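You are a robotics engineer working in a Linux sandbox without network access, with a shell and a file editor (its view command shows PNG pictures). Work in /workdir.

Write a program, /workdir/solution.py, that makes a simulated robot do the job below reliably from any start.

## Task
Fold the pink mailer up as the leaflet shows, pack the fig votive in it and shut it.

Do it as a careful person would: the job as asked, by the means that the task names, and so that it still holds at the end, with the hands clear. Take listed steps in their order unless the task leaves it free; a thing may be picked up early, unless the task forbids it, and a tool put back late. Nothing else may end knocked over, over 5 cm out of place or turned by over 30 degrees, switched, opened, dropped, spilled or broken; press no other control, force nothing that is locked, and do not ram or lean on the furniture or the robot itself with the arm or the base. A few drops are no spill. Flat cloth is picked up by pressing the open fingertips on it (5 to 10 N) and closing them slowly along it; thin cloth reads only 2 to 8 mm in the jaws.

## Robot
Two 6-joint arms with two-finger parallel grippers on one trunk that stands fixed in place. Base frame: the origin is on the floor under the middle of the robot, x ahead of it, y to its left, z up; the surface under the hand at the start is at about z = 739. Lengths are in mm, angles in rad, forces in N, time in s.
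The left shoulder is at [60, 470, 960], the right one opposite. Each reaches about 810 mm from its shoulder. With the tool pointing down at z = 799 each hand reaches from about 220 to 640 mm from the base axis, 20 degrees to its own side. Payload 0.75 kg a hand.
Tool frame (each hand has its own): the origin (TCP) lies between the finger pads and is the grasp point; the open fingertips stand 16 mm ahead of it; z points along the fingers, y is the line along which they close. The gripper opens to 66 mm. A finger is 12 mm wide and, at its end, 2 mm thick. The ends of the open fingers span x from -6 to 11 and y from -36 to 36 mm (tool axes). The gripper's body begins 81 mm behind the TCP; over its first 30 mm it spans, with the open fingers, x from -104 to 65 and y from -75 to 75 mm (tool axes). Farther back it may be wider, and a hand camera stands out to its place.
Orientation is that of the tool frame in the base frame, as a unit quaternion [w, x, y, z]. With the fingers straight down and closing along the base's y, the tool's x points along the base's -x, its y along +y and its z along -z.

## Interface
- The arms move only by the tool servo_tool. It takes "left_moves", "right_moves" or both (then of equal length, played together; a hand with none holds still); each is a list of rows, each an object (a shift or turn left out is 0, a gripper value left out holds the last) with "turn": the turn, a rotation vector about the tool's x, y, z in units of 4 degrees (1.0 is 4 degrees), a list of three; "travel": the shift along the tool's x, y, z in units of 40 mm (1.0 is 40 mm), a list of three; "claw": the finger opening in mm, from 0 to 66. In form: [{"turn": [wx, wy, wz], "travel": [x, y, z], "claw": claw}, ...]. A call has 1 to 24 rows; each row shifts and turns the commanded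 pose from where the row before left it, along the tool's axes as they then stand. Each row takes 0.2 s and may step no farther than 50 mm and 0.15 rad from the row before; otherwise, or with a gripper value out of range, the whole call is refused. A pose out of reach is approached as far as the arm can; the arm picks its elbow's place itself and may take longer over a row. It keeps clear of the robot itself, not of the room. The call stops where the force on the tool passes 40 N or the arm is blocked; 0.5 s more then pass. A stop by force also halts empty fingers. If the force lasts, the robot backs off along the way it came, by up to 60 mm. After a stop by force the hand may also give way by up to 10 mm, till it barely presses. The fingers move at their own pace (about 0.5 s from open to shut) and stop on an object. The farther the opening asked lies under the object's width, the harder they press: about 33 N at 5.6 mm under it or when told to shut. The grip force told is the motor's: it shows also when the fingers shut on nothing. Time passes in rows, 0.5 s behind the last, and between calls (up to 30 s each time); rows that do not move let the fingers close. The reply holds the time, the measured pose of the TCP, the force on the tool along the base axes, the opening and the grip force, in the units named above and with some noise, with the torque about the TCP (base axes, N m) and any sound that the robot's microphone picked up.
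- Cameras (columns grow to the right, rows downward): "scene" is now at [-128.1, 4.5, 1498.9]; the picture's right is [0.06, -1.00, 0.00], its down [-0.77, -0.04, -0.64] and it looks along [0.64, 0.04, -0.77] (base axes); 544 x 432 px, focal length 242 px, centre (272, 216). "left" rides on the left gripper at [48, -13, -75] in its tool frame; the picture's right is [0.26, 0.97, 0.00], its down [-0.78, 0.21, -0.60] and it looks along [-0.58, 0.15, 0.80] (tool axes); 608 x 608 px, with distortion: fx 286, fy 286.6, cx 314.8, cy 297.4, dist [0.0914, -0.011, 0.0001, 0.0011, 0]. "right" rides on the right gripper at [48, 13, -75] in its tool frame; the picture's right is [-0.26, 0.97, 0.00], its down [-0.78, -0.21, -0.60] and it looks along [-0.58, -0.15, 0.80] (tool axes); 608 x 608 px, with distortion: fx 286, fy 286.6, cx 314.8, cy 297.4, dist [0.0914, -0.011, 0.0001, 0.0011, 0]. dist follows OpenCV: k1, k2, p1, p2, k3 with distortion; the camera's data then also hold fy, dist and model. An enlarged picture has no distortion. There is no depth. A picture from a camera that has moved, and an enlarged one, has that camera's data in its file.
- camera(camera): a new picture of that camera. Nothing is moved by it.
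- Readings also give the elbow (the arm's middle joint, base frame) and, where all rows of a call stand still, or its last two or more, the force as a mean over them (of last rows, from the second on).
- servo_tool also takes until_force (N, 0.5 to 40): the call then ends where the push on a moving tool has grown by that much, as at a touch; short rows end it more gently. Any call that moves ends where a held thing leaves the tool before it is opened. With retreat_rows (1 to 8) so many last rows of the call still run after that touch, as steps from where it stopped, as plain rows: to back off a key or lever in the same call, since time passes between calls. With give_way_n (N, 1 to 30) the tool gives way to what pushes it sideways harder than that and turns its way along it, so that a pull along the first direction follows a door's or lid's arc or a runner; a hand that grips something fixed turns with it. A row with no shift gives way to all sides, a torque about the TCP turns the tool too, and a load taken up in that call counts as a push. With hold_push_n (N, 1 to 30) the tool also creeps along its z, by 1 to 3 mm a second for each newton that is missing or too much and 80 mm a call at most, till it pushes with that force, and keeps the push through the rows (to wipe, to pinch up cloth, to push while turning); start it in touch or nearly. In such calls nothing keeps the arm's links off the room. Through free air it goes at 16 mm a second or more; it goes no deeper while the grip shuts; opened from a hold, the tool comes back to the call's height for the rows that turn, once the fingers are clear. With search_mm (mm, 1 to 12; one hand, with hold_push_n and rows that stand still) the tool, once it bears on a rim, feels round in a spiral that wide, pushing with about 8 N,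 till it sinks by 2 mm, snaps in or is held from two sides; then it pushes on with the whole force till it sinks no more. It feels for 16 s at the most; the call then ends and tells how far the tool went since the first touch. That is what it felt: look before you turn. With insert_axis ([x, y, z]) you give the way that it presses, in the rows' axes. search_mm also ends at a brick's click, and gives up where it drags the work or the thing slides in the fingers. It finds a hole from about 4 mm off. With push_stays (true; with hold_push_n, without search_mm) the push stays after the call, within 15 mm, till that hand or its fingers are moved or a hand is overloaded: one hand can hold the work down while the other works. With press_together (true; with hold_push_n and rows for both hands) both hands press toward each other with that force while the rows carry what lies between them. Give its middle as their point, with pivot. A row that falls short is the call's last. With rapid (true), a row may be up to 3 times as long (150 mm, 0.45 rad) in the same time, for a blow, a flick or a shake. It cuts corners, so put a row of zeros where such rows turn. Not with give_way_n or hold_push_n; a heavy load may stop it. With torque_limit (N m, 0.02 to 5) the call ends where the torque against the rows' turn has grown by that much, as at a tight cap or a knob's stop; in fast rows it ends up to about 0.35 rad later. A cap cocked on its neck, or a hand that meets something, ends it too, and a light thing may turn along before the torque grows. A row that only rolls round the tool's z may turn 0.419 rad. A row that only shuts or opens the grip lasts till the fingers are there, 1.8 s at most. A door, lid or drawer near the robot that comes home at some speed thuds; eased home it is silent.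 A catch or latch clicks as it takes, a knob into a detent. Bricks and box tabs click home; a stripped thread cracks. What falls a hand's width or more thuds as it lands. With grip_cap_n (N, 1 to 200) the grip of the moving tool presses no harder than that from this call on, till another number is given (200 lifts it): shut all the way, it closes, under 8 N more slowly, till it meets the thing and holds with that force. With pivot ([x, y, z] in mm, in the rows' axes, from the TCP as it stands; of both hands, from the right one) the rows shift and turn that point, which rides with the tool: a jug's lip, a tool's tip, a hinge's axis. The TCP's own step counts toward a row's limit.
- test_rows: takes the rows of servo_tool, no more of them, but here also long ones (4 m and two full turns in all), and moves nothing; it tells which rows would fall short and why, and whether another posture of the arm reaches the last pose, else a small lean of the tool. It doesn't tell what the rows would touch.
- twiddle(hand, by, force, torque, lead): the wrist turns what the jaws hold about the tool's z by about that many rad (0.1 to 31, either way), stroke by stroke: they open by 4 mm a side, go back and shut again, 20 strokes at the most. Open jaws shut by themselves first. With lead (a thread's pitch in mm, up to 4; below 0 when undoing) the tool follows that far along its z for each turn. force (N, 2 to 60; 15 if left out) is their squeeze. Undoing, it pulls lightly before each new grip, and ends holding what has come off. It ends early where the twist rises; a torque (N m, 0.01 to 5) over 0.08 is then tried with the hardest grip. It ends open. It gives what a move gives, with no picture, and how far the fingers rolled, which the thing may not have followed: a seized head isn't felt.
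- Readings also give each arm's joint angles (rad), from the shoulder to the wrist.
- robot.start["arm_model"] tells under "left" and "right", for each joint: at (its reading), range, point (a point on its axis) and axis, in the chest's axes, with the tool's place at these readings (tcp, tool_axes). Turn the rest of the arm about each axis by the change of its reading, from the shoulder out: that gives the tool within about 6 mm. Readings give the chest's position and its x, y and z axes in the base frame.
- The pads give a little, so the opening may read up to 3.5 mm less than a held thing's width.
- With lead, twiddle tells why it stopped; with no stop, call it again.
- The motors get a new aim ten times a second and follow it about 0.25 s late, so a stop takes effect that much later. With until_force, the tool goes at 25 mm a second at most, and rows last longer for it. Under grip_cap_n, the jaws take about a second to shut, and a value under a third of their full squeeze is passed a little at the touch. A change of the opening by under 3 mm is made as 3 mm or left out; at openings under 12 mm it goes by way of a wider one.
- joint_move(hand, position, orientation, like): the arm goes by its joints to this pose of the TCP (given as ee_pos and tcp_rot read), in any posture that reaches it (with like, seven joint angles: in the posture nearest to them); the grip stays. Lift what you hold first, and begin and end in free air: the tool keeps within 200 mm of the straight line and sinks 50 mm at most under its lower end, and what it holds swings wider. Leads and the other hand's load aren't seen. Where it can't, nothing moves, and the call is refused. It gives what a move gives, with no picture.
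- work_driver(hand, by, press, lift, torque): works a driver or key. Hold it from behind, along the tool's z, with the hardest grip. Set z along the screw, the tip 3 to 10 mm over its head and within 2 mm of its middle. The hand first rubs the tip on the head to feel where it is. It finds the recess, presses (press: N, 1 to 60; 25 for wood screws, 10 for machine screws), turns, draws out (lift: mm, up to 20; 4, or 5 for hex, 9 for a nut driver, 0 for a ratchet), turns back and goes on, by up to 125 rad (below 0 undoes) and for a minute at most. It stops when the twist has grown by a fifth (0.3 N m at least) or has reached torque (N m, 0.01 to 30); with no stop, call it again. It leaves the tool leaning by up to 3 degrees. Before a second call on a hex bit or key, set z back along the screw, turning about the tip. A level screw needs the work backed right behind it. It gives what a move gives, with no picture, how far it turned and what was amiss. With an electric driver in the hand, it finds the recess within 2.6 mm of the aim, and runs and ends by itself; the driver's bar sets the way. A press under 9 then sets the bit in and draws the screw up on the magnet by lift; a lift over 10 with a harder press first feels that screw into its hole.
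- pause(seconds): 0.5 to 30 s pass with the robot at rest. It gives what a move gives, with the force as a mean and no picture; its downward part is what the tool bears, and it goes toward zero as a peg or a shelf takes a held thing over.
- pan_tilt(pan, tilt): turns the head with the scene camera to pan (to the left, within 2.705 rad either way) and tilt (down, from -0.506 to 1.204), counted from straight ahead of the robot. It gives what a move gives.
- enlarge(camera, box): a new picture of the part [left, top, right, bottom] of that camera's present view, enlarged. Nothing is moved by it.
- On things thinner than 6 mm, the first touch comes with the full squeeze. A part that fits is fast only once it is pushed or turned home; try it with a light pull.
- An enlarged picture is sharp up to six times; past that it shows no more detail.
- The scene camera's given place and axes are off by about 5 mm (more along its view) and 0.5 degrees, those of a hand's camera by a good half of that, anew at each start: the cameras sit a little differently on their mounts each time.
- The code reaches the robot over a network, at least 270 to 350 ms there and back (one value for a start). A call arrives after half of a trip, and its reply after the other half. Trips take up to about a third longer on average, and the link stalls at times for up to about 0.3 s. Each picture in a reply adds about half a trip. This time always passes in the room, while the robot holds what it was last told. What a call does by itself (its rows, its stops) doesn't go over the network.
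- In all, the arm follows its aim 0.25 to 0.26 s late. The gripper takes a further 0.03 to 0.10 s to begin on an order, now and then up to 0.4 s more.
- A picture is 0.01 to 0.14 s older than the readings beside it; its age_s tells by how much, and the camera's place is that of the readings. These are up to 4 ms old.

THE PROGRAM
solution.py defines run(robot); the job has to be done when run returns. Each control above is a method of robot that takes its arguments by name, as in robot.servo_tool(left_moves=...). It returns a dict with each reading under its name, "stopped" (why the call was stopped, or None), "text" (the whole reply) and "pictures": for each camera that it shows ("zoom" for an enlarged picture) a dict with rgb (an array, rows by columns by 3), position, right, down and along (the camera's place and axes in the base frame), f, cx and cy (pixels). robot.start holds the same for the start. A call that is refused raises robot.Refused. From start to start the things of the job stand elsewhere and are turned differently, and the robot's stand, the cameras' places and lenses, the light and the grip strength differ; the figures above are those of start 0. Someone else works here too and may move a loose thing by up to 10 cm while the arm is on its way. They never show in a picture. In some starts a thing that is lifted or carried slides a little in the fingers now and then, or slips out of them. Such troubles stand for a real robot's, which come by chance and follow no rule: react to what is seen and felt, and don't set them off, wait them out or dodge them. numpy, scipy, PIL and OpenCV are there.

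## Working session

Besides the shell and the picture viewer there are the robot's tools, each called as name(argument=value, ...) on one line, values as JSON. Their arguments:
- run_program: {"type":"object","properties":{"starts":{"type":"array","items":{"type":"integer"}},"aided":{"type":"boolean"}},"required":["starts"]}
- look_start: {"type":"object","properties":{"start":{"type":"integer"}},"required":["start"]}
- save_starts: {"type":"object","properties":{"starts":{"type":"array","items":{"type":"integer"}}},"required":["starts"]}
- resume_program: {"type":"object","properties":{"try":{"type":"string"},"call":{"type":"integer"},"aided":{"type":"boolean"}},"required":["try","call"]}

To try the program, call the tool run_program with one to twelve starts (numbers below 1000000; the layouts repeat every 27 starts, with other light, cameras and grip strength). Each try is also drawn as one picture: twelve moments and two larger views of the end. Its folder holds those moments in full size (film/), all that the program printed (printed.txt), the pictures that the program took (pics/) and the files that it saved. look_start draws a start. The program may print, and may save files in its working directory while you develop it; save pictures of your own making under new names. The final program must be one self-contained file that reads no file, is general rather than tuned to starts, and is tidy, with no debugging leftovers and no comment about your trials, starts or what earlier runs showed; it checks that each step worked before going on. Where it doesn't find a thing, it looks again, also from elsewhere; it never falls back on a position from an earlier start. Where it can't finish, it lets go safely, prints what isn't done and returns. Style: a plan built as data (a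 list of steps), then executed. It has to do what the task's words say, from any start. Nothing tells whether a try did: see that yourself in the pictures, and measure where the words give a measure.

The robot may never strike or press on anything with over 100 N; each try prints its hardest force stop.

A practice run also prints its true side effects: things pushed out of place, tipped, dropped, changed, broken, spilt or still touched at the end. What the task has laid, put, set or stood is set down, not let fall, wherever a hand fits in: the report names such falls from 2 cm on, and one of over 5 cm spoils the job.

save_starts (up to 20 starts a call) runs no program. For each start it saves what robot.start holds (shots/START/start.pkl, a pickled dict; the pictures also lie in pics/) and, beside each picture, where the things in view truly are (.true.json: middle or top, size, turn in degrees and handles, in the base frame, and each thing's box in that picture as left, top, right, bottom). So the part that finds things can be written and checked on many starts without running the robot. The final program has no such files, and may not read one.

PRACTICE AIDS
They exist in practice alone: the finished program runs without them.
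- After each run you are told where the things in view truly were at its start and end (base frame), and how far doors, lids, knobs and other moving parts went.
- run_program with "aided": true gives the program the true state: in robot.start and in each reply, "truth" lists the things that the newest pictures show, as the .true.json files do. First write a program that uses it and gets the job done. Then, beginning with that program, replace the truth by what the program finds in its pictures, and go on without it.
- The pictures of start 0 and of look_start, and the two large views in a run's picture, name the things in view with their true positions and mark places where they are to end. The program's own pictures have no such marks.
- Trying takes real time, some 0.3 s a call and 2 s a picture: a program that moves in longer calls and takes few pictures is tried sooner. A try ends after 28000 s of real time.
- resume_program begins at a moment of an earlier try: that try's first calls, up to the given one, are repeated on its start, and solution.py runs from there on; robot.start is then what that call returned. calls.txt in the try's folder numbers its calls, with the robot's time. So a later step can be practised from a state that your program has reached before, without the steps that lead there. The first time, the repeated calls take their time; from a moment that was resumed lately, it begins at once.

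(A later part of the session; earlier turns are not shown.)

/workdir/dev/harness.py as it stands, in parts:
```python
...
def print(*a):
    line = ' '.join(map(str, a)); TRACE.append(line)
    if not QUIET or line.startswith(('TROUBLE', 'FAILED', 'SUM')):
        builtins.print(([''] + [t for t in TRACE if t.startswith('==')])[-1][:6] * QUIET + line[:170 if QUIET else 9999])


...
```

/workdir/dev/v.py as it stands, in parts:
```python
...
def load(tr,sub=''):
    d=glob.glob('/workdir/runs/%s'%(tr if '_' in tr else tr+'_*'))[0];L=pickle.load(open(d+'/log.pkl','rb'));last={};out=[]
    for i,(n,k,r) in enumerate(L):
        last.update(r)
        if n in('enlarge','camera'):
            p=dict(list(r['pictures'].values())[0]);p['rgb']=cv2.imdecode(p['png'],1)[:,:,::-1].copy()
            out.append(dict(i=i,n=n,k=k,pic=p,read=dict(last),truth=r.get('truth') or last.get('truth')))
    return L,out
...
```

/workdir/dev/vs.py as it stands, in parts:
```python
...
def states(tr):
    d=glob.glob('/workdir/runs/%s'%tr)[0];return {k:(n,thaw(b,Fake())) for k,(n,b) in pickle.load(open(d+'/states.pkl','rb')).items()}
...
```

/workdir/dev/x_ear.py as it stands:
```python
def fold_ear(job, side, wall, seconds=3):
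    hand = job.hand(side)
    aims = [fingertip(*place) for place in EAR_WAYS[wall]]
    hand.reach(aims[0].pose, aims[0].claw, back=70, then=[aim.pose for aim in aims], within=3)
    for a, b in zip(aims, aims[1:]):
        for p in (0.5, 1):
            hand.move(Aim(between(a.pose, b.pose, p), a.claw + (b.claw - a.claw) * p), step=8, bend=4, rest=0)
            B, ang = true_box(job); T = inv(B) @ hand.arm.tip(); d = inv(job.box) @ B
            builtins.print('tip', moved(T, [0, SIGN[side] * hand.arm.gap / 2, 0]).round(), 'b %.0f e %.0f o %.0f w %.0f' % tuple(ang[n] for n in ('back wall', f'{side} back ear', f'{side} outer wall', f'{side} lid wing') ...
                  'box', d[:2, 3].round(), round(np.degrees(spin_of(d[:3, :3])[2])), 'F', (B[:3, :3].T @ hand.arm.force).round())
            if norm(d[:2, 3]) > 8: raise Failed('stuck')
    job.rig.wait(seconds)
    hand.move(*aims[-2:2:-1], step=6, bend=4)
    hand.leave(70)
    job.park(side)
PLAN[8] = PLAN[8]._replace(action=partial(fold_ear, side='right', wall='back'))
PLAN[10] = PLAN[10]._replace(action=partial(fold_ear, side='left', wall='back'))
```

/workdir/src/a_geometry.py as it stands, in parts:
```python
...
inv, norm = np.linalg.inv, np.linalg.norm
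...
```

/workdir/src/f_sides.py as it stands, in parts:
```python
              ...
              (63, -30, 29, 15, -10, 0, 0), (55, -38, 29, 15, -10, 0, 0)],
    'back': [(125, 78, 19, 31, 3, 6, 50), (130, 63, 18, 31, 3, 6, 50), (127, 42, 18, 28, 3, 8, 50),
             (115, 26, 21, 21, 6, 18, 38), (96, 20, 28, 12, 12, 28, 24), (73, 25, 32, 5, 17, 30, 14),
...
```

```bash
cd /workdir; cat src/p_plan.py; cat dev/build.py; cat dev/harness.py
```

```text
# ---------------------------------------------------------------- the plan

# A step: what it is called, its action, how the mailer is held for it, and the angles that must be seen at its end.
Step = namedtuple('Step', 'text action hold ends', defaults=(None, {}))
HEELED, EAR, SIDE = Hold(hold_to_heel, 'left', set_down), Hold(hold_ear, 'right', Hand.release), Hold(hold_side, 'left', Hand.release)
FRONT = {name: Hold(hold_front, name, Hand.release) for name in SIGN}
TUCK = {name: Hold(hold_tuck, name, leave_tuck) for name in SIGN}

PLAN = [
    Step('find the blank', find_blank),
    Step('gauge the left arm', partial(gauge_arm, name='left')),
    Step('gauge the right arm', partial(gauge_arm, name='right')),
    Step('settle the frame', settle_frame),
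    Step('choose where to work', choose_work_place),
    Step('lift the front wall', lift_front_wall, ends={'front wall': (38, 100)}),
    Step('set the front wall', set_front_wall, ends={'front wall': (82, 100)}),
    Step('raise the back wall', raise_back_wall, HEELED, {'back wall': (73, 100), 'lid': (-50, -12)}),
    *[Step(f'fold the {side} {wall} ear', partial(fold_ear, side=side, wall=wall), FRONT[OTHER[side]],
           {f'{side} {wall} ear': (70, 108)}) for side in ('right', 'left') for wall in ('back', 'front')],
    *[Step(f'raise the {side} outer wall', partial(raise_outer_wall, side=side), FRONT[OTHER[side]],
           {f'{side} outer wall': (30, 64)}) for side in ('left', 'right')],
    Step('lock the left inner wall', partial(lock_inner_wall, side='left'), EAR),
    Step('lock the right inner wall', partial(lock_inner_wall, side='right'), SIDE),
    Step('pack the fig votive', pack_votive, SIDE),
    Step('crease the tuck flap', crease_tuck, TUCK['left'], {'tuck flap': (45, 80)}),
    *[Step(f'fold the {side} wing', partial(fold_wing, side=side), TUCK[OTHER[side]], {f'{side} lid wing': (72, 115)})
      for side in ('right', 'left')],
    Step('draw the lid forward', draw_lid, TUCK['right'], {'lid': (-12, 40)}),
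    Step('shut the lid', shut_lid, ends={'lid': (85, 97)}),
]


def is_done(job, step):
    """Looks at the mailer and tells whether it stands as the step ought to leave it."""
    job.look(*step.ends)
    return all(low <= job.angles[panel] <= high for panel, (low, high) in step.ends.items())


def carry_out(job, step, tries=4):
    """Does a step; where that fails, takes the hands off, looks how things stand and begins the step anew."""
    for attempt in range(1, tries + 1):
        try:
            if attempt > 1:
                job.back_off()
                if job.box is not None and is_done(job, step) and step.ends:
                    return
            job.take_hold(step.hold)
            step.action(job)
            job.angles.update({panel: np.mean(limits) for panel, limits in step.ends.items()})
            if is_done(job, step):
                return
            raise Failed('the card does not stand as it should')
        except Failed as trouble:
            say(job, f'TROUBLE {trouble}', trouble=1)
            if attempt == tries:
                raise
            print(f'Trying again to {step.text}: {trouble}.')


def run(robot):
    job = Job(robot)
    for number, step in enumerate(PLAN):
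        try:
            carry_out(job, step)
        except (Failed, robot.Refused) as trouble:
            print(f'Could not {step.text}: {trouble}. Not done:', '; '.join(later.text for later in PLAN[number:]))
            with suppress(Failed, robot.Refused):
                job.back_off()
            return
    print('The mailer is folded, packed and shut.')
# build.py first last [try]  -> solution.py with the harness; with a try: resumes from its saved state
import sys,glob,pickle,zlib,base64,py_compile,os
def source(extra=''):
    return '\n\n'.join(open(f).read() for f in sorted(glob.glob('/workdir/src/*.py')))+extra
def build(first=0,last=99,tr=None,truth=True,extra=''):
    state=None;E=os.environ.get
    if tr:
        d=glob.glob('/workdir/runs/%s'%(tr if '_' in tr else tr+'_*'))[0];st=pickle.load(open(d+'/states.pkl','rb'))
        k=int(E('AT',first));state=base64.b64encode(zlib.compress(pickle.dumps(st[k]))).decode();print('resume',os.path.basename(d),'call',st[k][0])
    return source()+'\nQUIET=%s'%E('QUIET','0')+'\nFIRST,LAST,VERBOSE,SNAP,TRIES,WATCH=%d,%d,%s,%s,%s,%r\nSTATE=%r\n'%(first,last,E('V','0'),E('SNAP','1'),E('TRIES','3'),[w for w in E('W','').split(',') if w],state)+open('/workdir/dev/harness.py').read()+extra
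if __name__=='__main__':
    a=sys.argv[1:];x=os.environ.get('X')
    open('/workdir/solution.py','w').write(build(int(a[0]),int(a[1]),a[2] if a[2:] else None,True,'\n'+open('/workdir/dev/'+x).read() if x else ''))
    py_compile.compile('/workdir/solution.py',doraise=True)


# ================================================================ development harness
import time, pickle, io, base64, zlib, traceback, sys, builtins
TRACE = []


def print(*a):
    line = ' '.join(map(str, a)); TRACE.append(line)
    if not QUIET or line.startswith(('TROUBLE', 'FAILED', 'SUM')):
        builtins.print(([''] + [t for t in TRACE if t.startswith('==')])[-1][:6] * QUIET + line[:170 if QUIET else 9999])


class Rec:
    def __init__(s, robot):
        s.r = robot; s.log = []; s.last = dict(robot.start); s.Refused = robot.Refused; s.start = robot.start; s.n = 0; s.told = {}
        s.log.append(('start', {}, s.slim(robot.start)))
    def slim(s, r):
        d = dict(r)
        d['pictures'] = {k: {**{a: b for a, b in p.items() if a != 'rgb'}, 'png': cv2.imencode('.png', p['rgb'][:, :, ::-1])[1]} for k, p in r.get('pictures', {}).items()}
        return d
    def __getattr__(s, n):
        def f(**k):
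            try: r = getattr(s.r, n)(**k)
            except s.Refused as e: print('   [refused %s: %s]' % (n, e)); raise
            s.n += 1; s.log.append((n, k, s.slim(r))); s.last.update(r)
            if r['stopped']: print('   [%d stop: %s]' % (s.n, r['stopped'][11:75]))
            if r.get('heard') and not DRY: print('   [%d heard %s]' % (s.n, r['heard']))
            for m in re.findall(r'(\w+) hand out of reach[^(]*\(([^\n]*)', r['text']): print('   [%d %s short: %s]' % (s.n, m[0], m[1][-60:]))
            return r
        return f


def freeze(job):
    class P(pickle.Pickler):
        def persistent_id(s, o):
            if isinstance(o, Rec): return 'robot'
            if isinstance(o, np.ndarray) and o.size > 100000: return ('blank', o.shape)
            if isinstance(o, type) and globals().get(o.__name__) is o and o.__module__ == Job.__module__: return o.__name__
            if type(o) is type(freeze) and o.__module__ == Job.__module__: return o.__qualname__
    b = io.BytesIO(); P(b, 4).dump(job); return b.getvalue()


def thaw(data, rec):
    class Q(pickle.Unpickler):
        def persistent_load(s, n): return rec if n == 'robot' else np.zeros(n[1], np.float32) if isinstance(n, tuple) else eval(n, globals())
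    return Q(io.BytesIO(data)).load()


SHORT = {'left': 'L', 'right': 'R', 'front': 'f', 'back': 'b', 'outer': 'o', 'inner': 'i', 'wall': '', 'ear': 'e', 'top': 't', 'lid': 'lid', 'wing': 'w', 'tuck': 'tuck', 'flap': ''}


def true_state(truth):
    T = {t['name']: t for t in truth or []}
    if 'pink mailer' not in T: return None, {}
    ang = {n[12:]: t['now'] for n, t in T.items() if n.startswith('pink mailer ') and 'now' in t}
    m = T['pink mailer']; B = pose([m['centre'][0], m['centre'][1], 741.], spun(Z * np.radians(m['yaw'])))
    return B, ang


def true_box(job):
    B, ang = true_state(job.rig.robot.last.get('truth'))
    return (None if B is None else getattr(job, 'to_mine', np.eye(4)) @ B), ang


def short(n): return ''.join(SHORT[w] for w in n.split())


def say(job, msg, snap=0, seen=None, votive=None, trouble=0):
    r = job.rig.robot
    if DRY:
        if trouble: print(r.r.step, msg)
        return
    if trouble:
        print(msg, [f'{f.name}:{f.lineno}' for f in traceback.extract_tb(sys.exc_info()[2])][1:-1]); snap = job.box is not None
    if snap and SNAP: job.close_up([moved(job.box, [0, 20, 50])], 170)
    if job.box is None: return
    B, ang = true_box(job); s = ''
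    f = lambda x: ','.join('%d' % round(c) for c in x)
    if seen is not None:
        if B is None:
            print(msg, 'at', f(seen[0][:2, 3]), round(np.degrees(spin_of(seen[0][:3, :3])[2])), ' '.join('%s=%.0f' % (short(n), a) for n, a in seen[1].items() if abs(a - job.angles[n]) > 3)); return
        d = inv(B) @ seen[0]; e = [*d[:2, 3], np.degrees(spin_of(d[:3, :3])[2])]
        bad = ' '.join('%s%+.0f' % (short(n), seen[1][n] - a) for n, a in ang.items() if n in PANELS and abs(seen[1][n] - a) > 4)
        if VERBOSE or max(map(abs, e)) > 2 or bad or float(msg.split()[-1]) < .8: print(' ', msg, 'err', f(e), bad)
        return
    if votive is not None:
        t = [t for t in r.last.get('truth') or [] if t['name'] == 'fig votive']
        print(msg, f(votive), 'err ' + str((votive + 17.5 * Z - moved(job.to_mine, t[0]['centre'])).round(1)) if t else ''); return
    if not VERBOSE and not QUIET and msg != 'end' and not trouble and not any(w in r.r.step for w in WATCH): return
    if B is not None:
        m = [t for t in r.last['truth'] if t['name'] == 'pink mailer'][0]; d = inv(job.box) @ B
        s = 'box %d,%d,%d %d/%d ' % (*d[:2, 3].round(), m['centre'][2] - 742, round(np.degrees(spin_of(d[:3, :3])[2])), m['tilt'])
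    old = r.told
    for t in r.last.get('truth') or []:
        if t['name'] == 'fig votive' and norm(np.array(t['centre']) - old.get('fig', t['centre'] + Z * 9)) > 1.5:
            s += 'fig %d,%d,%d/%d ' % (*moved(inv(job.box) @ job.to_mine, t['centre']).round(), t['tilt']); old['fig'] = np.array(t['centre'])
    for n in PANELS:
        if n in ang and abs(ang[n] - old.get(n, 0)) > 1.6: s += short(n) + '=%.0f ' % ang[n]; old[n] = ang[n]
    for h, a in job.rig.arms.items():
        T = inv(job.box) @ a.tip()
        if T[2, 3] < 200 and msg != 'end':
            R = job.box[:3, :3].T; e = R @ (a.tip() - a.aim.pose)[:3, 3]; w = np.degrees(R @ spin_of(a.tip()[:3, :3] @ a.aim.pose[:3, :3].T))
            s += '|%s %s e%s r%s F%s g%.0f ' % (h[0], f(T[:3, 3]), f(e), f(w), f(R @ a.force), a.gap)
    print(' ', msg, s)


def dev_run(robot):
    rec = Rec(robot); states = {}
    try:
        if STATE:
            rec.n, data = pickle.loads(zlib.decompress(base64.b64decode(STATE))); job = thaw(data, rec)
        else:
            job = Job(rec); job.to_mine = np.eye(4)
            if DRY:
                job.first_place = job.box = true_state(robot.start['truth'])[0]
                for h in SIGN: job.park(h)
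        robot.job = job
        for i, step in list(enumerate(PLAN))[max(FIRST, 4 * DRY):LAST + 1]:
            states[i] = (rec.n, freeze(job)); robot.step = step.text
            if not DRY: print('== %d %s (%d, %.0fs)' % (i, step.text, rec.n, rec.last['t']))
            t0 = time.process_time(); carry_out(job, step, TRIES)
            B = true_state(rec.last.get('truth'))[0]
            if i in (0, 3) and B is not None:
                job.to_mine = job.box @ inv(B)
                if i == 3: print('  mine-true', (job.box - B)[:3, 3].round(1))
            if i > 4: say(job, 'end')
            if i == 4: print('  work', job.work_place[:2, 3])
            if not DRY and time.process_time() - t0 > 15: print('cpu %.0f' % (time.process_time() - t0))
            states[i + 1] = (rec.n, freeze(job))
    except Failed as e: print('FAILED', e)
    except Exception: traceback.print_exc(file=sys.stdout)
    finally:
        if not DRY:
            ang = {}
            for n, k, r in rec.log: ang.update(true_state(r.get('truth'))[1])
            print('SUM', ' '.join('%s=%.0f' % (short(n), ang.get(n, -1)) for n in PANELS if 'ear' not in n and n != 'floor')); open('trace.txt', 'w').write('\n'.join(TRACE) + '\n')
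        if not DRY: pickle.dump(rec.log, open('log.pkl', 'wb')); pickle.dump(states, open('states.pkl', 'wb'))


run = dev_run
DRY = False
```

```bash
cd /workdir; sed -i "s/'back': \[(125, 78, 19, 31, 3, 6, 50)/'back': [(127, 87, 19, 31, 3, 6, 50)/" src/f_sides.py; grep -n "'back': \[" src/f_sides.py; cd dev; timeout 500 python dry2.py 8 10 6 7 3 2>&1 | tail -30; cd ..; X=x_ear.py QUIET=1 SNAP=0 TRIES=1 python dev/build.py 8 11 080_start141
```

```text
9:    'back': [(127, 87, 19, 31, 3, 6, 50), (130, 63, 18, 31, 3, 6, 50), (127, 42, 18, 28, 3, 8, 50),
  work [350.  18.]
start 6 [322. 124.] 113 calls 275 s
    8 fold the right back ear: r fing+1/votives 5; r cam/right lid wing 7; Lcam/Rcam 13
    10 fold the left back ear: l cam/left lid wing 7; Lcam/Rcam 12
  work [360.  78.]
start 7 [357. 159.] 112 calls 273 s
    8 fold the right back ear: r cam/right lid wing 7; Lcam/Rcam 13
    10 fold the left back ear: Lcam/Rcam 13
  work [360.  78.]
start 3 [392. 124.] 112 calls 272 s
    8 fold the right back ear: r cam/right lid wing 7; Lcam/Rcam 13
    10 fold the left back ear: Lcam/Rcam 13
resume 080_start141 call 226
```

```bash
cd /workdir; grep -n "'back': \[" src/f_sides.py; grep -n "FIRST,LAST" solution.py | cut -c1-100
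```

```text
9:    'back': [(127, 87, 19, 31, 3, 6, 50), (130, 63, 18, 31, 3, 6, 50), (127, 42, 18, 28, 3, 8, 50),
1658:FIRST,LAST,VERBOSE,SNAP,TRIES,WATCH=8,11,0,0,1,[]
```

resume_program(try="080_start141", call=226, aided=true)

```text
start 141: the program ran to its end; ended at 727 s after 91 calls; force stops 0; side effects: vt mailer front is still touched; picture: runs/083_start141/film.png
truly, at the start (base frame, mm): pink mailer middle [322.0, 124.0, 742.0], turned -45.0 degrees; fig votive middle [544.0, -112.0, 767.0], turned -53.0 degrees; pink mailer inside top [325.0, 127.0, 744.0], turned -45.0 degrees; pink mailer back wall middle [383.0, 185.0, 743.0], turned to 0.2 degrees (shut 90.0, open 0.0); grey silicone mat middle [411.0, 195.0, 741.0], turned -135.0 degrees; pink mailer lid middle [442.0, 244.0, 743.0], turned to 0.1 degrees (shut 90.0, open 0.0); pink mailer left back ear middle [304.0, 261.0, 743.0], turned to -0.0 degrees (shut 90.0, open 0.0); pink mailer left lid wing middle [373.0, 315.0, 743.0], turned to 0.0 degrees (shut 90.0, open 0.0); pink mailer right back ear middle [459.0, 106.0, 743.0], turned to -0.0 degrees (shut 90.0, open 0.0); pink mailer right lid wing middle [513.0, 175.0, 743.0], turned to 0.0 degrees (shut 90.0, open 0.0); pink mailer tuck flap middle [499.0, 301.0, 744.0], turned to -0.0 degrees (shut 90.0, open 0.0); pink mailer left outer wall middle [238.0, 207.0, 742.0], turned to -0.0 degrees (shut 90.0, open 0.0); pink mailer right outer wall middle [405.0, 40.0, 742.0], turned to -0.0 degrees (shut 90.0, open 0.0); pink mailer left wall top middle [215.0, 230.0, 742.0], turned to -0.0 degrees (shut 90.0, open 0.0); pink mailer right wall top middle [428.0, 17.0, 742.0], turned to -0.0 degrees (shut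 90.0, open 0.0); pink mailer front wall middle [261.0, 63.0, 742.0], turned to 0.0 degrees (shut 90.0, open 0.0)
truly, at the end (base frame, mm): pink mailer middle [351.0, 14.0, 743.0], turned -91.0 degrees; fig votive middle [547.0, -114.0, 767.0], turned -52.0 degrees; pink mailer inside top [355.0, 14.0, 744.0], turned -91.0 degrees; pink mailer right front ear middle [317.0, -71.0, 771.0], turned to 88.0 degrees (shut 90.0, open 0.0); pink mailer front wall middle [293.0, 15.0, 771.0], turned to 89.0 degrees (shut 90.0, open 0.0); pink mailer right outer wall middle [349.0, -104.0, 742.0], turned to -0.3 degrees (shut 90.0, open 0.0); pink mailer right back ear middle [391.0, -71.0, 777.0], turned to 91.0 degrees (shut 90.0, open 0.0); pink mailer right wall top middle [349.0, -136.0, 742.0], turned to -0.0 degrees (shut 90.0, open 0.0); pink mailer back wall middle [416.0, 14.0, 772.0], turned to 72.3 degrees (shut 90.0, open 0.0); pink mailer left front ear middle [319.0, 100.0, 771.0], turned to 89.1 degrees (shut 90.0, open 0.0); pink mailer right inner wall middle [349.0, -169.0, 742.0], turned to -0.0 degrees (shut 90.0, open 0.0); pink mailer left back ear middle [393.0, 99.0, 778.0], turned to 88.6 degrees (shut 90.0, open 0.0); pink mailer right lid wing middle [463.0, -86.0, 839.0], turned to 0.8 degrees (shut 90.0, open 0.0); pink mailer lid middle [464.0, 13.0, 838.0], turned to -28.4 degrees (shut 90.0, open 0.0); pink mailer left outer wall middle [352.0, 132.0, 743.0], turned to 0.7 degrees (shut 90.0, open 0.0); pink mailer left wall top middle [353.0, 165.0, 744.0], turned to 1.2 degrees (shut 90.0, open 0.0)
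truly, parts that move: pink mailer back wall turns from 90 (shut) to 0 (open) degrees: 0.2 at the start, 0.2 to 85.5 on the way, 72.3 at the end; pink mailer lid turns from 90 (shut) to 0 (open) degrees: 0.1 at the start, -28.8 to 0.1 on the way, -28.4 at the end; pink mailer left back ear turns from 90 (shut) to 0 (open) degrees: -0 at the start, -6.4 to 153.3 on the way, 88.6 at the end; pink mailer left lid wing turns from 90 (shut) to 0 (open) degrees: 0 at the start, 0 to 1.4 on the way, 1.3 at the end; pink mailer right back ear turns from 90 (shut) to 0 (open) degrees: -0 at the start, -6.4 to 157.1 on the way, 91 at the end; pink mailer right lid wing turns from 90 (shut) to 0 (open) degrees: 0 at the start, 0 to 0.9 on the way, 0.8 at the end; pink mailer tuck flap turns from 90 (shut) to 0 (open) degrees: -0 at the start, -0.7 to -0 on the way, -0.7 at the end; pink mailer left outer wall turns from 90 (shut) to 0 (open) degrees: -0 at the start, -0 to 0.8 on the way, 0.7 at the end
tip [129.  75.  20.] b 79 e -6 o 0 w 1 box [ 1. -2.] 1 F [-4.  7. -4.]
tip [130.  64.  20.] b 79 e 1 o 0 w 1 box [ 1. -2.] 1 F [-4.  7. -4.]
tip [127.  56.  19.] b 83 e 10 o 0 w 1 box [ 2. -2.] 0 F [-4.  7. -4.]
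tip [126.  47.  20.] b 84 e 21 o 0 w 1 box [ 2. -2.] 0 F [-4.  7. -5.]
tip [121.  39.  21.] b 85 e 35 o 0 w 1 box [ 2. -2.] 0 F [ 2.  1. -3.]
tip [115.  31.  23.] b 84 e 52 o 0 w 1 box [ 2. -2.] 0 F [ 1.  1. -5.]
tip [106.  26.  23.] b 82 e 68 o 0 w 1 box [ 2. -2.] 0 F [ 9. -4.  2.]
tip [97. 22. 25.] b 84 e 88 o 0 w 1 box [ 2. -2.] 0 F [ 8. -4.  2.]
tip [85. 25. 28.] b 81 e 106 o 0 w 1 box [ 2. -2.] 0 F [ 8. -4.  3.]
tip [74. 28. 31.] b 79 e 120 o 0 w 1 box [ 2. -2.] 0 F [ 9. -2.  2.]
tip [67. 33. 30.] b 79 e 131 o 0 w 1 box [ 2. -2.] 0 F [ 9. -4.  3.]
tip [61. 37. 29.] b 79 e 142 o 0 w 1 box [ 2. -2.] 0 F [ 8. -4.  2.]
tip [57. 42. 29.] b 75 e 150 o 0 w 1 box [ 2. -2.] 1 F [ 8. -5.  2.]
tip [54. 47. 29.] b 70 e 156 o 0 w 1 box [ 2. -2.] 1 F [ 8. -5.  2.]
tip [-130.   77.   16.] b 69 e -2 o 1 w 1 box [-0. -2.] 0 F [ 4.  7. -6.]
tip [-132.   66.   17.] b 78 e 4 o 1 w 1 box [-0. -2.] 0 F [ 3.  8. -5.]
tip [-130.   56.   17.] b 82 e 12 o 1 w 1 box [-0. -2.] 0 F [ 3.  7. -5.]
tip [-128.   47.   18.] b 84 e 22 o 1 w 1 box [-0. -2.] 0 F [ 2.  7. -4.]
tip [-123.   38.   18.] b 86 e 36 o 1 w 1 box [-0. -2.] 0 F [-3. -1. -4.]
tip [-117.   29.   20.] b 85 e 52 o 1 w 1 box [-0. -2.] 0 F [-2.  1. -4.]
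tip [-108.   25.   24.] b 80 e 68 o 1 w 1 box [-0. -1.] 0 F [-7. -5.  2.]
tip [-99.  20.  27.] b 81 e 86 o 1 w 1 box [-0. -1.] -1 F [-7. -5.  1.]
tip [-88.  22.  29.] b 80 e 103 o 1 w 1 box [ 1. -1.] -1 F [-8. -5.  1.]
tip [-77.  25.  32.] b 78 e 117 o 1 w 1 box [ 1. -1.] -1 F [-7. -6.  2.]
tip [-69.  30.  32.] b 78 e 127 o 1 w 1 box [ 1. -1.] -1 F [-8. -5.  2.]
tip [-64.  35.  31.] b 77 e 136 o 1 w 1 box [ 1. -1.] -1 F [-7. -5.  2.]
tip [-59.  40.  30.] b 77 e 145 o 1 w 1 box [ 1. -1.] -1 F [-8. -7.  1.]
tip [-56.  45.  29.] b 74 e 153 o 1 w 1 box [1. 0.] -1 F [-8. -6.  2.]
== 11 SUM f=89 b=72 lid=-28 tuck=-1 Llidw=1 Lo=1 Lt=1 Li=1 Rlidw=1 Ro=-0 Rt=-0 Ri=-0
```

```bash
cd /workdir; cat > dev/figmove.py <<'E'
import sys,pickle,numpy as np
for d in sys.argv[1:]:
    log=pickle.load(open(d+'/log.pkl','rb')); last={}
    st=pickle.load(open(d+'/states.pkl','rb')); print(d,{k:v[0] for k,v in st.items()})
    for i,(n,k,r) in enumerate(log):
        for t in r.get('truth') or []:
            if 'mailer' in t['name']: continue
            c=np.array(t['centre'])
            if t['name'] not in last or np.linalg.norm(c-last[t['name']])>0.9:
                print(i,n,round(r['t']),t['name'],c.round(1),t.get('yaw')); last[t['name']]=c
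E
python dev/figmove.py runs/080_start141 runs/083_start141 | cut -c1-260 | head -60
```

```text
runs/080_start141 {0: 0, 1: 7, 2: 59, 3: 111, 4: 112, 5: 113, 6: 177, 7: 194, 8: 226}
0 start 0 fig votive [ 544. -112.  767.] -53.0
0 start 0 grey silicone mat [411. 195. 741.] -135.0
1 joint_move 2 stencil wallet [456. 605. 907.] -135.0
1 joint_move 2 baking paper roll [403. 679. 888.] -135.0
1 joint_move 2 cling film box [360. 706. 932.] -135.0
2 joint_move 4 olive craft mat [539. 458. 740.] -135.0
60 joint_move 114 cedar votive [ 475. -162.  767.] -73.0
60 joint_move 114 votive board [ 541. -117.  745.] -61.0
60 joint_move 114 rose votive [623. -74. 767.] -66.0
176 joint_move 359 stencil wallet [457. 605. 907.] -135.0
176 joint_move 359 baking paper roll [404. 680. 887.] -135.0
188 pause 405 fig votive [ 545. -112.  767.] -53.0
193 joint_move 441 stencil wallet [457. 606. 906.] -135.0
193 joint_move 441 cling film box [360. 706. 931.] -135.0
205 joint_move 468 cedar votive [ 475. -163.  767.] -73.0
205 joint_move 468 votive board [ 542. -118.  745.] -61.0
206 servo_tool 470 rose votive [623. -75. 767.] -66.0
220 pause 519 fig votive [ 545. -113.  767.] -53.0
230 joint_move 567 stencil wallet [458. 606. 906.] -135.0
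230 joint_move 567 cling film box [360. 707. 931.] -135.0
238 servo_tool 582 fig votive [ 546. -114.  767.] -52.0
241 joint_move 586 cedar votive [ 477. -165.  767.] -72.0
243 servo_tool 589 votive board [ 543. -119.  745.] -60.0
244 servo_tool 595 fig votive [603. -99. 767.] -61.0
244 servo_tool 595 cedar votive [ 527. -138.  767.] -81.0
runs/083_start141 {8: 226, 9: 262, 10: 272, 11: 307, 12: 317}
0 start 557 fig votive [ 545. -113.  767.] -53.0
0 start 557 grey silicone mat [411. 195. 741.] -135.0
4 joint_move 564 stencil wallet [458. 606. 906.] -135.0
4 joint_move 564 baking paper roll [404. 680. 887.] -135.0
4 joint_move 564 cling film box [360. 707. 931.] -135.0
4 joint_move 564 olive craft mat [539. 458. 740.] -135.0
12 servo_tool 579 fig votive [ 546. -114.  767.] -52.0
15 joint_move 584 cedar votive [ 477. -165.  767.] -72.0
17 servo_tool 587 votive board [ 543. -119.  745.] -60.0
33 servo_tool 612 cedar votive [ 478. -165.  767.] -72.0
49 joint_move 651 stencil wallet [458. 607. 906.] -135.0
60 joint_move 668 fig votive [ 547. -114.  767.] -52.0
```

```bash
cd /workdir/dev; python final.py; cp ../solution.py solution_v3.py; wc ../solution.py; grep -n "say(\|truth\|open(\|pickle\|DRY" ../solution.py | head
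```

```text
1621 lines, longest 135
 1620  9829 77352 ../solution.py
```

run_program(starts=[162,163,164,165,166,167,168,169,170,171,172,173])

```text
start 162: the program ran to its end; ended at 1226 s after 504 calls; force stops 0; side effects: none; picture: runs/084_start162/film.png
truly, at the start (base frame, mm): pink mailer middle [392.0, 53.0, 742.0], turned -45.0 degrees; fig votive middle [608.0, -151.0, 768.0], turned 139.0 degrees; pink mailer inside top [395.0, 56.0, 744.0], turned -45.0 degrees; pink mailer left outer wall middle [309.0, 136.0, 742.0], turned to -0.0 degrees (shut 90.0, open 0.0); pink mailer left wall top middle [286.0, 160.0, 742.0], turned to -0.0 degrees (shut 90.0, open 0.0); pink mailer left back ear middle [375.0, 191.0, 743.0], turned to -0.0 degrees (shut 90.0, open 0.0); pink mailer left inner wall middle [263.0, 183.0, 742.0], turned to -0.0 degrees (shut 90.0, open 0.0); pink mailer left front ear middle [255.0, 71.0, 742.0], turned to 0.0 degrees (shut 90.0, open 0.0); pink mailer back wall middle [453.0, 114.0, 743.0], turned to 0.2 degrees (shut 90.0, open 0.0); pink mailer front wall middle [332.0, -8.0, 742.0], turned to 0.0 degrees (shut 90.0, open 0.0); grey silicone mat middle [482.0, 124.0, 741.0], turned -135.0 degrees; pink mailer left lid wing middle [444.0, 244.0, 743.0], turned to 0.0 degrees (shut 90.0, open 0.0); pink mailer lid middle [513.0, 174.0, 743.0], turned to 0.1 degrees (shut 90.0, open 0.0); pink mailer right outer wall middle [476.0, -30.0, 742.0], turned to -0.0 degrees (shut 90.0, open 0.0); pink mailer right back ear middle [530.0, 35.0, 743.0], turned to -0.0 degrees (shut 90.0, open 0.0); pink mailer right front ear middle [410.0, -85.0, 742.0], turned to 0.0 degrees (shut 90.0, open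 0.0)
truly, at the end (base frame, mm): pink mailer middle [365.0, 6.0, 742.0], turned -92.0 degrees; fig votive middle [372.0, 6.0, 761.0], turned 72.0 degrees; pink mailer inside top [369.0, 6.0, 744.0], turned -92.0 degrees; stencil wallet middle [531.0, 538.0, 904.0], turned -134.0 degrees; cling film box middle [432.0, 637.0, 930.0], turned -134.0 degrees; baking paper roll middle [476.0, 610.0, 886.0], turned -134.0 degrees; grey woven basket middle [497.0, 649.0, 858.0], turned -134.0 degrees; pink mailer left wall top middle [368.0, 91.0, 802.0], turned to 83.1 degrees (shut 90.0, open 0.0); rose votive middle [537.0, -204.0, 767.0], turned 126.0 degrees; pink mailer right wall top middle [363.0, -79.0, 802.0], turned to 80.7 degrees (shut 90.0, open 0.0); pink mailer left outer wall middle [368.0, 94.0, 772.0], turned to 89.6 degrees (shut 90.0, open 0.0); pink mailer left front ear middle [336.0, 92.0, 771.0], turned to 89.5 degrees (shut 90.0, open 0.0); pink mailer left inner wall middle [367.0, 87.0, 773.0], turned to 96.1 degrees (shut 90.0, open 0.0); black brush case middle [579.0, 657.0, 892.0], turned -134.0 degrees; pink mailer left lid wing middle [368.0, 81.0, 778.0], turned to 95.5 degrees (shut 90.0, open 0.0); pink mailer left back ear middle [399.0, 90.0, 770.0], turned to 89.5 degrees (shut 90.0, open 0.0)
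truly, parts that move: pink mailer left outer wall turns from 90 (shut) to 0 (open) degrees: -0 at the start, -0 to 90.4 on the way, 89.6 at the end; pink mailer left wall top turns from 90 (shut) to 0 (open) degrees: -0 at the start, -0 to 98.5 on the way, 83.1 at the end; pink mailer left back ear turns from 90 (shut) to 0 (open) degrees: -0 at the start, -16.9 to 154.5 on the way, 89.5 at the end; pink mailer left inner wall turns from 90 (shut) to 0 (open) degrees: -0 at the start, -0 to 108.8 on the way, 96.1 at the end; pink mailer left front ear turns from 90 (shut) to 0 (open) degrees: 0 at the start, -11.2 to 154.9 on the way, 89.5 at the end; pink mailer back wall turns from 90 (shut) to 0 (open) degrees: 0.2 at the start, -2.3 to 143.7 on the way, 91.2 at the end; pink mailer front wall turns from 90 (shut) to 0 (open) degrees: 0 at the start, 0 to 141.8 on the way, 89.2 at the end; pink mailer left lid wing turns from 90 (shut) to 0 (open) degrees: 0 at the start, -1.1 to 163.8 on the way, 95.5 at the end
The mailer is folded, packed and shut.

start 163: the program ran to its end; ended at 1226 s after 495 calls; force stops 0; side effects: none; picture: runs/084_start163/film.png
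truly, at the start (base frame, mm): pink mailer middle [392.0, 124.0, 742.0], turned -45.0 degrees; fig votive middle [633.0, -73.0, 768.0], turned -36.0 degrees; pink mailer inside top [395.0, 127.0, 744.0], turned -45.0 degrees; pink mailer left back ear middle [375.0, 261.0, 743.0], turned to -0.0 degrees (shut 90.0, open 0.0); pink mailer back wall middle [453.0, 185.0, 743.0], turned to 0.2 degrees (shut 90.0, open 0.0); grey silicone mat middle [482.0, 195.0, 741.0], turned -135.0 degrees; pink mailer left lid wing middle [444.0, 315.0, 743.0], turned to 0.0 degrees (shut 90.0, open 0.0); pink mailer lid middle [513.0, 244.0, 743.0], turned to 0.1 degrees (shut 90.0, open 0.0); pink mailer left outer wall middle [309.0, 207.0, 742.0], turned to -0.0 degrees (shut 90.0, open 0.0); pink mailer left wall top middle [286.0, 230.0, 742.0], turned to -0.0 degrees (shut 90.0, open 0.0); pink mailer left inner wall middle [263.0, 253.0, 742.0], turned to -0.0 degrees (shut 90.0, open 0.0); pink mailer tuck flap middle [570.0, 301.0, 744.0], turned to -0.0 degrees (shut 90.0, open 0.0); pink mailer right back ear middle [530.0, 106.0, 743.0], turned to -0.0 degrees (shut 90.0, open 0.0); pink mailer right lid wing middle [583.0, 175.0, 743.0], turned to 0.0 degrees (shut 90.0, open 0.0); pink mailer left front ear middle [255.0, 142.0, 742.0], turned to 0.0 degrees (shut 90.0, open 0.0); pink mailer front wall middle [332.0, 63.0, 742.0], turned to 0.0 degrees (shut 90.0, open 0.0)
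truly, at the end (base frame, mm): pink mailer middle [376.0, 61.0, 742.0], turned -86.0 degrees; fig votive middle [387.0, 60.0, 761.0], turned -42.0 degrees; pink mailer inside top [380.0, 61.0, 744.0], turned -86.0 degrees; stencil wallet middle [531.0, 608.0, 904.0], turned -134.0 degrees; pink mailer left wall top middle [370.0, 146.0, 802.0], turned to 84.3 degrees (shut 90.0, open 0.0); pink mailer left outer wall middle [370.0, 149.0, 772.0], turned to 89.6 degrees (shut 90.0, open 0.0); pink mailer left front ear middle [339.0, 144.0, 771.0], turned to 89.5 degrees (shut 90.0, open 0.0); pink mailer left inner wall middle [371.0, 142.0, 773.0], turned to 95.0 degrees (shut 90.0, open 0.0); pink mailer left lid wing middle [372.0, 134.0, 778.0], turned to 99.4 degrees (shut 90.0, open 0.0); pink mailer left back ear middle [401.0, 148.0, 770.0], turned to 89.5 degrees (shut 90.0, open 0.0); cling film box middle [432.0, 707.0, 930.0], turned -134.0 degrees; baking paper roll middle [476.0, 681.0, 886.0], turned -134.0 degrees; grey silicone mat middle [482.0, 195.0, 741.0], turned -135.0 degrees; pink mailer lid middle [376.0, 61.0, 799.0], turned to 90.9 degrees (shut 90.0, open 0.0); olive craft mat middle [610.0, 458.0, 740.0], turned -135.0 degrees; pink mailer tuck flap middle [322.0, 57.0, 771.0], turned to 88.6 degrees (shut 90.0, open 0.0)
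truly, parts that move: pink mailer left back ear turns from 90 (shut) to 0 (open) degrees: -0 at the start, -28.7 to 154.8 on the way, 89.5 at the end; pink mailer back wall turns from 90 (shut) to 0 (open) degrees: 0.2 at the start, -0.2 to 148.4 on the way, 91.2 at the end; pink mailer left lid wing turns from 90 (shut) to 0 (open) degrees: 0 at the start, 0 to 170 on the way, 99.4 at the end; pink mailer lid turns from 90 (shut) to 0 (open) degrees: 0.1 at the start, -56.5 to 90.9 on the way, 90.9 at the end; pink mailer left outer wall turns from 90 (shut) to 0 (open) degrees: -0 at the start, -0 to 90.5 on the way, 89.6 at the end; pink mailer left wall top turns from 90 (shut) to 0 (open) degrees: -0 at the start, -0 to 98.1 on the way, 84.3 at the end; pink mailer left inner wall turns from 90 (shut) to 0 (open) degrees: -0 at the start, -0 to 108.8 on the way, 95 at the end; pink mailer tuck flap turns from 90 (shut) to 0 (open) degrees: -0 at the start, -0.4 to 131.7 on the way, 88.6 at the end
The mailer is folded, packed and shut.

start 164: the program ran to its end; ended at 1239 s after 493 calls; force stops 0; side effects: none; picture: runs/084_start164/film.png
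truly, at the start (base frame, mm): pink mailer middle [322.0, 124.0, 742.0], turned -45.0 degrees; fig votive middle [546.0, -90.0, 768.0], turned -23.0 degrees; pink mailer inside top [325.0, 127.0, 744.0], turned -45.0 degrees; pink mailer lid middle [442.0, 244.0, 743.0], turned to 0.1 degrees (shut 90.0, open 0.0); pink mailer left lid wing middle [373.0, 315.0, 743.0], turned to 0.0 degrees (shut 90.0, open 0.0); grey silicone mat middle [411.0, 195.0, 741.0], turned -135.0 degrees; pink mailer tuck flap middle [499.0, 301.0, 744.0], turned to -0.0 degrees (shut 90.0, open 0.0); pink mailer back wall middle [383.0, 185.0, 743.0], turned to 0.2 degrees (shut 90.0, open 0.0); pink mailer left back ear middle [304.0, 261.0, 743.0], turned to -0.0 degrees (shut 90.0, open 0.0); pink mailer right lid wing middle [513.0, 175.0, 743.0], turned to 0.0 degrees (shut 90.0, open 0.0); mailer leaflet middle [641.0, 344.0, 874.0], turned -45.0 degrees; pink mailer right back ear middle [459.0, 106.0, 743.0], turned to -0.0 degrees (shut 90.0, open 0.0); pink mailer right front ear middle [340.0, -14.0, 742.0], turned to 0.0 degrees (shut 90.0, open 0.0); pink mailer right wall top middle [428.0, 17.0, 742.0], turned to -0.0 degrees (shut 90.0, open 0.0); pink mailer left outer wall middle [238.0, 207.0, 742.0], turned to -0.0 degrees (shut 90.0, open 0.0); pink mailer right inner wall middle [451.0, -6.0, 742.0], turned to -0.0 degrees (shut 90.0, open 0.0)
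truly, at the end (base frame, mm): pink mailer middle [359.0, 12.0, 742.0], turned -90.0 degrees; fig votive middle [366.0, 14.0, 761.0], turned -104.0 degrees; pink mailer inside top [363.0, 12.0, 744.0], turned -90.0 degrees; stencil wallet middle [461.0, 609.0, 903.0], turned -134.0 degrees; baking paper roll middle [406.0, 681.0, 886.0], turned -134.0 degrees; cling film box middle [361.0, 708.0, 929.0], turned -134.0 degrees; grey silicone mat middle [411.0, 195.0, 741.0], turned -135.0 degrees; olive craft mat middle [539.0, 458.0, 740.0], turned -135.0 degrees; pink mailer left wall top middle [359.0, 97.0, 802.0], turned to 83.8 degrees (shut 90.0, open 0.0); mailer leaflet middle [642.0, 345.0, 874.0], turned -45.0 degrees; pink mailer right wall top middle [359.0, -73.0, 802.0], turned to 80.6 degrees (shut 90.0, open 0.0); cedar votive middle [511.0, -168.0, 767.0], turned -43.0 degrees; pink mailer left outer wall middle [359.0, 100.0, 772.0], turned to 89.6 degrees (shut 90.0, open 0.0); pink mailer left front ear middle [327.0, 97.0, 771.0], turned to 89.5 degrees (shut 90.0, open 0.0); pink mailer left inner wall middle [359.0, 93.0, 773.0], turned to 95.5 degrees (shut 90.0, open 0.0); pink mailer left back ear middle [390.0, 97.0, 770.0], turned to 89.5 degrees (shut 90.0, open 0.0)
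truly, parts that move: pink mailer lid turns from 90 (shut) to 0 (open) degrees: 0.1 at the start, -51.4 to 90.9 on the way, 90.9 at the end; pink mailer left lid wing turns from 90 (shut) to 0 (open) degrees: 0 at the start, -0.2 to 170.3 on the way, 99.4 at the end; pink mailer tuck flap turns from 90 (shut) to 0 (open) degrees: -0 at the start, -0.1 to 132 on the way, 88.7 at the end; pink mailer back wall turns from 90 (shut) to 0 (open) degrees: 0.2 at the start, -2.4 to 143.7 on the way, 91.2 at the end; pink mailer left back ear turns from 90 (shut) to 0 (open) degrees: -0 at the start, -5.8 to 154.4 on the way, 89.5 at the end; pink mailer right lid wing turns from 90 (shut) to 0 (open) degrees: 0 at the start, 0 to 167.7 on the way, 98 at the end; pink mailer right back ear turns from 90 (shut) to 0 (open) degrees: -0 at the start, -16.8 to 154.5 on the way, 89.5 at the end; pink mailer right front ear turns from 90 (shut) to 0 (open) degrees: 0 at the start, -10.8 to 154.3 on the way, 89.5 at the end
The mailer is folded, packed and shut.

start 165: the program ran to its end; ended at 1256 s after 507 calls; force stops 0; side effects: none; picture: runs/084_start165/film.png
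truly, at the start (base frame, mm): pink mailer middle [392.0, 124.0, 742.0], turned -45.0 degrees; fig votive middle [584.0, -134.0, 767.0], turned 128.0 degrees; pink mailer inside top [395.0, 127.0, 744.0], turned -45.0 degrees; pink mailer left lid wing middle [444.0, 315.0, 743.0], turned to 0.0 degrees (shut 90.0, open 0.0); pink mailer lid middle [513.0, 244.0, 743.0], turned to 0.1 degrees (shut 90.0, open 0.0); pink mailer tuck flap middle [570.0, 301.0, 744.0], turned to -0.0 degrees (shut 90.0, open 0.0); pink mailer left back ear middle [375.0, 261.0, 743.0], turned to -0.0 degrees (shut 90.0, open 0.0); pink mailer right front ear middle [410.0, -14.0, 742.0], turned to 0.0 degrees (shut 90.0, open 0.0); grey silicone mat middle [482.0, 195.0, 741.0], turned -135.0 degrees; pink mailer back wall middle [453.0, 185.0, 743.0], turned to 0.2 degrees (shut 90.0, open 0.0); mailer leaflet middle [711.0, 344.0, 874.0], turned -45.0 degrees; pink mailer front wall middle [332.0, 63.0, 742.0], turned to 0.0 degrees (shut 90.0, open 0.0); stencil wallet middle [527.0, 605.0, 907.0], turned -135.0 degrees; rose votive middle [505.0, -172.0, 767.0], turned 115.0 degrees; pink mailer right outer wall middle [476.0, 40.0, 742.0], turned to -0.0 degrees (shut 90.0, open 0.0); pink mailer right lid wing middle [583.0, 175.0, 743.0], turned to 0.0 degrees (shut 90.0, open 0.0)
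truly, at the end (base frame, mm): pink mailer middle [349.0, 94.0, 742.0], turned -89.0 degrees; fig votive middle [360.0, 91.0, 761.0], turned 89.0 degrees; pink mailer inside top [353.0, 94.0, 744.0], turned -89.0 degrees; pink mailer left wall top middle [346.0, 179.0, 801.0], turned to 90.2 degrees (shut 90.0, open 0.0); pink mailer left outer wall middle [346.0, 183.0, 772.0], turned to 89.5 degrees (shut 90.0, open 0.0); stencil wallet middle [531.0, 609.0, 904.0], turned -134.0 degrees; pink mailer left front ear middle [315.0, 178.0, 771.0], turned to 89.5 degrees (shut 90.0, open 0.0); pink mailer left inner wall middle [347.0, 175.0, 772.0], turned to 89.1 degrees (shut 90.0, open 0.0); pink mailer left lid wing middle [347.0, 169.0, 777.0], turned to 96.2 degrees (shut 90.0, open 0.0); pink mailer left back ear middle [377.0, 180.0, 770.0], turned to 89.5 degrees (shut 90.0, open 0.0); cling film box middle [432.0, 707.0, 930.0], turned -134.0 degrees; baking paper roll middle [476.0, 681.0, 886.0], turned -134.0 degrees; pink mailer lid middle [349.0, 94.0, 799.0], turned to 91.2 degrees (shut 90.0, open 0.0); grey silicone mat middle [482.0, 195.0, 741.0], turned -135.0 degrees; rose votive middle [505.0, -173.0, 767.0], turned 115.0 degrees; pink mailer front wall middle [292.0, 93.0, 771.0], turned to 89.2 degrees (shut 90.0, open 0.0)
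truly, parts that move: pink mailer left lid wing turns from 90 (shut) to 0 (open) degrees: 0 at the start, -1.1 to 164.8 on the way, 96.2 at the end; pink mailer lid turns from 90 (shut) to 0 (open) degrees: 0.1 at the start, -56.3 to 91.2 on the way, 91.2 at the end; pink mailer tuck flap turns from 90 (shut) to 0 (open) degrees: -0 at the start, -0 to 133.3 on the way, 88.4 at the end; pink mailer left back ear turns from 90 (shut) to 0 (open) degrees: -0 at the start, -26.8 to 155.6 on the way, 89.5 at the end; pink mailer right front ear turns from 90 (shut) to 0 (open) degrees: 0 at the start, -11.7 to 152.3 on the way, 89.5 at the end; pink mailer back wall turns from 90 (shut) to 0 (open) degrees: 0.2 at the start, -1.2 to 147.3 on the way, 91.2 at the end; pink mailer front wall turns from 90 (shut) to 0 (open) degrees: 0 at the start, 0 to 142 on the way, 89.2 at the end; pink mailer right outer wall turns from 90 (shut) to 0 (open) degrees: -0 at the start, -0.9 to 90.4 on the way, 89.6 at the end
Trying again to raise the back wall: the left hand does not hold the card.
The mailer is folded, packed and shut.

start 166: the program ran to its end; ended at 1254 s after 511 calls; force stops 0; side effects: none; picture: runs/084_start166/film.png
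truly, at the start (base frame, mm): pink mailer middle [392.0, 53.0, 742.0], turned -45.0 degrees; fig votive middle [611.0, -205.0, 767.0], turned -6.0 degrees; pink mailer inside top [395.0, 56.0, 744.0], turned -45.0 degrees; pink mailer left outer wall middle [309.0, 136.0, 742.0], turned to -0.0 degrees (shut 90.0, open 0.0); pink mailer left wall top middle [286.0, 160.0, 742.0], turned to -0.0 degrees (shut 90.0, open 0.0); pink mailer left front ear middle [255.0, 71.0, 742.0], turned to 0.0 degrees (shut 90.0, open 0.0); pink mailer left back ear middle [375.0, 191.0, 743.0], turned to -0.0 degrees (shut 90.0, open 0.0); pink mailer left inner wall middle [263.0, 183.0, 742.0], turned to -0.0 degrees (shut 90.0, open 0.0); pink mailer front wall middle [332.0, -8.0, 742.0], turned to 0.0 degrees (shut 90.0, open 0.0); pink mailer back wall middle [453.0, 114.0, 743.0], turned to 0.2 degrees (shut 90.0, open 0.0); grey silicone mat middle [482.0, 124.0, 741.0], turned -135.0 degrees; pink mailer left lid wing middle [444.0, 244.0, 743.0], turned to 0.0 degrees (shut 90.0, open 0.0); pink mailer lid middle [513.0, 174.0, 743.0], turned to 0.1 degrees (shut 90.0, open 0.0); pink mailer right outer wall middle [476.0, -30.0, 742.0], turned to -0.0 degrees (shut 90.0, open 0.0); pink mailer right front ear middle [410.0, -85.0, 742.0], turned to 0.0 degrees (shut 90.0, open 0.0); pink mailer right back ear middle [530.0, 35.0, 743.0], turned to -0.0 degrees (shut 90.0, open 0.0)
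truly, at the end (base frame, mm): pink mailer middle [355.0, 12.0, 742.0], turned -89.0 degrees; fig votive middle [363.0, 17.0, 761.0], turned -55.0 degrees; pink mailer inside top [359.0, 12.0, 744.0], turned -89.0 degrees; stencil wallet middle [531.0, 538.0, 904.0], turned -134.0 degrees; cling film box middle [432.0, 637.0, 930.0], turned -134.0 degrees; baking paper roll middle [476.0, 610.0, 886.0], turned -134.0 degrees; pink mailer left wall top middle [353.0, 98.0, 802.0], turned to 81.7 degrees (shut 90.0, open 0.0); grey woven basket middle [497.0, 649.0, 858.0], turned -134.0 degrees; pink mailer left outer wall middle [353.0, 101.0, 772.0], turned to 89.6 degrees (shut 90.0, open 0.0); pink mailer right wall top middle [356.0, -73.0, 802.0], turned to 80.3 degrees (shut 90.0, open 0.0); cedar votive middle [600.0, -290.0, 767.0], turned -26.0 degrees; pink mailer left front ear middle [321.0, 97.0, 771.0], turned to 89.5 degrees (shut 90.0, open 0.0); pink mailer left inner wall middle [353.0, 94.0, 773.0], turned to 97.5 degrees (shut 90.0, open 0.0); pink mailer left back ear middle [384.0, 98.0, 770.0], turned to 89.5 degrees (shut 90.0, open 0.0); pink mailer left lid wing middle [354.0, 86.0, 777.0], turned to 99.9 degrees (shut 90.0, open 0.0); black brush case middle [579.0, 657.0, 892.0], turned -134.0 degrees
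truly, parts that move: pink mailer left outer wall turns from 90 (shut) to 0 (open) degrees: -0 at the start, -0 to 90.4 on the way, 89.6 at the end; pink mailer left wall top turns from 90 (shut) to 0 (open) degrees: -0 at the start, -0 to 96.6 on the way, 81.7 at the end; pink mailer left front ear turns from 90 (shut) to 0 (open) degrees: 0 at the start, -10.1 to 155.4 on the way, 89.5 at the end; pink mailer left back ear turns from 90 (shut) to 0 (open) degrees: -0 at the start, -12.3 to 152.8 on the way, 89.5 at the end; pink mailer left inner wall turns from 90 (shut) to 0 (open) degrees: -0 at the start, -0 to 109 on the way, 97.5 at the end; pink mailer front wall turns from 90 (shut) to 0 (open) degrees: 0 at the start, 0 to 141.3 on the way, 89.3 at the end; pink mailer back wall turns from 90 (shut) to 0 (open) degrees: 0.2 at the start, -0.8 to 142 on the way, 91.1 at the end; pink mailer left lid wing turns from 90 (shut) to 0 (open) degrees: 0 at the start, -0.2 to 171.1 on the way, 99.9 at the end
The mailer is folded, packed and shut.

start 167: the program ran to its end; ended at 1184 s after 483 calls; force stops 0; side effects: none; picture: runs/084_start167/film.png
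truly, at the start (base frame, mm): pink mailer middle [357.0, 88.0, 742.0], turned -45.0 degrees; fig votive middle [599.0, -143.0, 767.0], turned 170.0 degrees; pink mailer inside top [360.0, 91.0, 744.0], turned -45.0 degrees; pink mailer left lid wing middle [408.0, 279.0, 743.0], turned to 0.0 degrees (shut 90.0, open 0.0); pink mailer left back ear middle [339.0, 226.0, 743.0], turned to -0.0 degrees (shut 90.0, open 0.0); pink mailer lid middle [478.0, 209.0, 743.0], turned to 0.1 degrees (shut 90.0, open 0.0); pink mailer back wall middle [418.0, 149.0, 743.0], turned to 0.2 degrees (shut 90.0, open 0.0); grey silicone mat middle [446.0, 160.0, 741.0], turned -135.0 degrees; pink mailer tuck flap middle [535.0, 266.0, 744.0], turned to -0.0 degrees (shut 90.0, open 0.0); pink mailer left outer wall middle [274.0, 172.0, 742.0], turned to -0.0 degrees (shut 90.0, open 0.0); mailer leaflet middle [676.0, 308.0, 874.0], turned -45.0 degrees; pink mailer left wall top middle [250.0, 195.0, 742.0], turned to -0.0 degrees (shut 90.0, open 0.0); pink mailer right lid wing middle [548.0, 140.0, 743.0], turned to 0.0 degrees (shut 90.0, open 0.0); stencil wallet middle [492.0, 570.0, 907.0], turned -135.0 degrees; pink mailer left inner wall middle [228.0, 218.0, 742.0], turned to -0.0 degrees (shut 90.0, open 0.0); pink mailer right back ear middle [495.0, 71.0, 743.0], turned to -0.0 degrees (shut 90.0, open 0.0)
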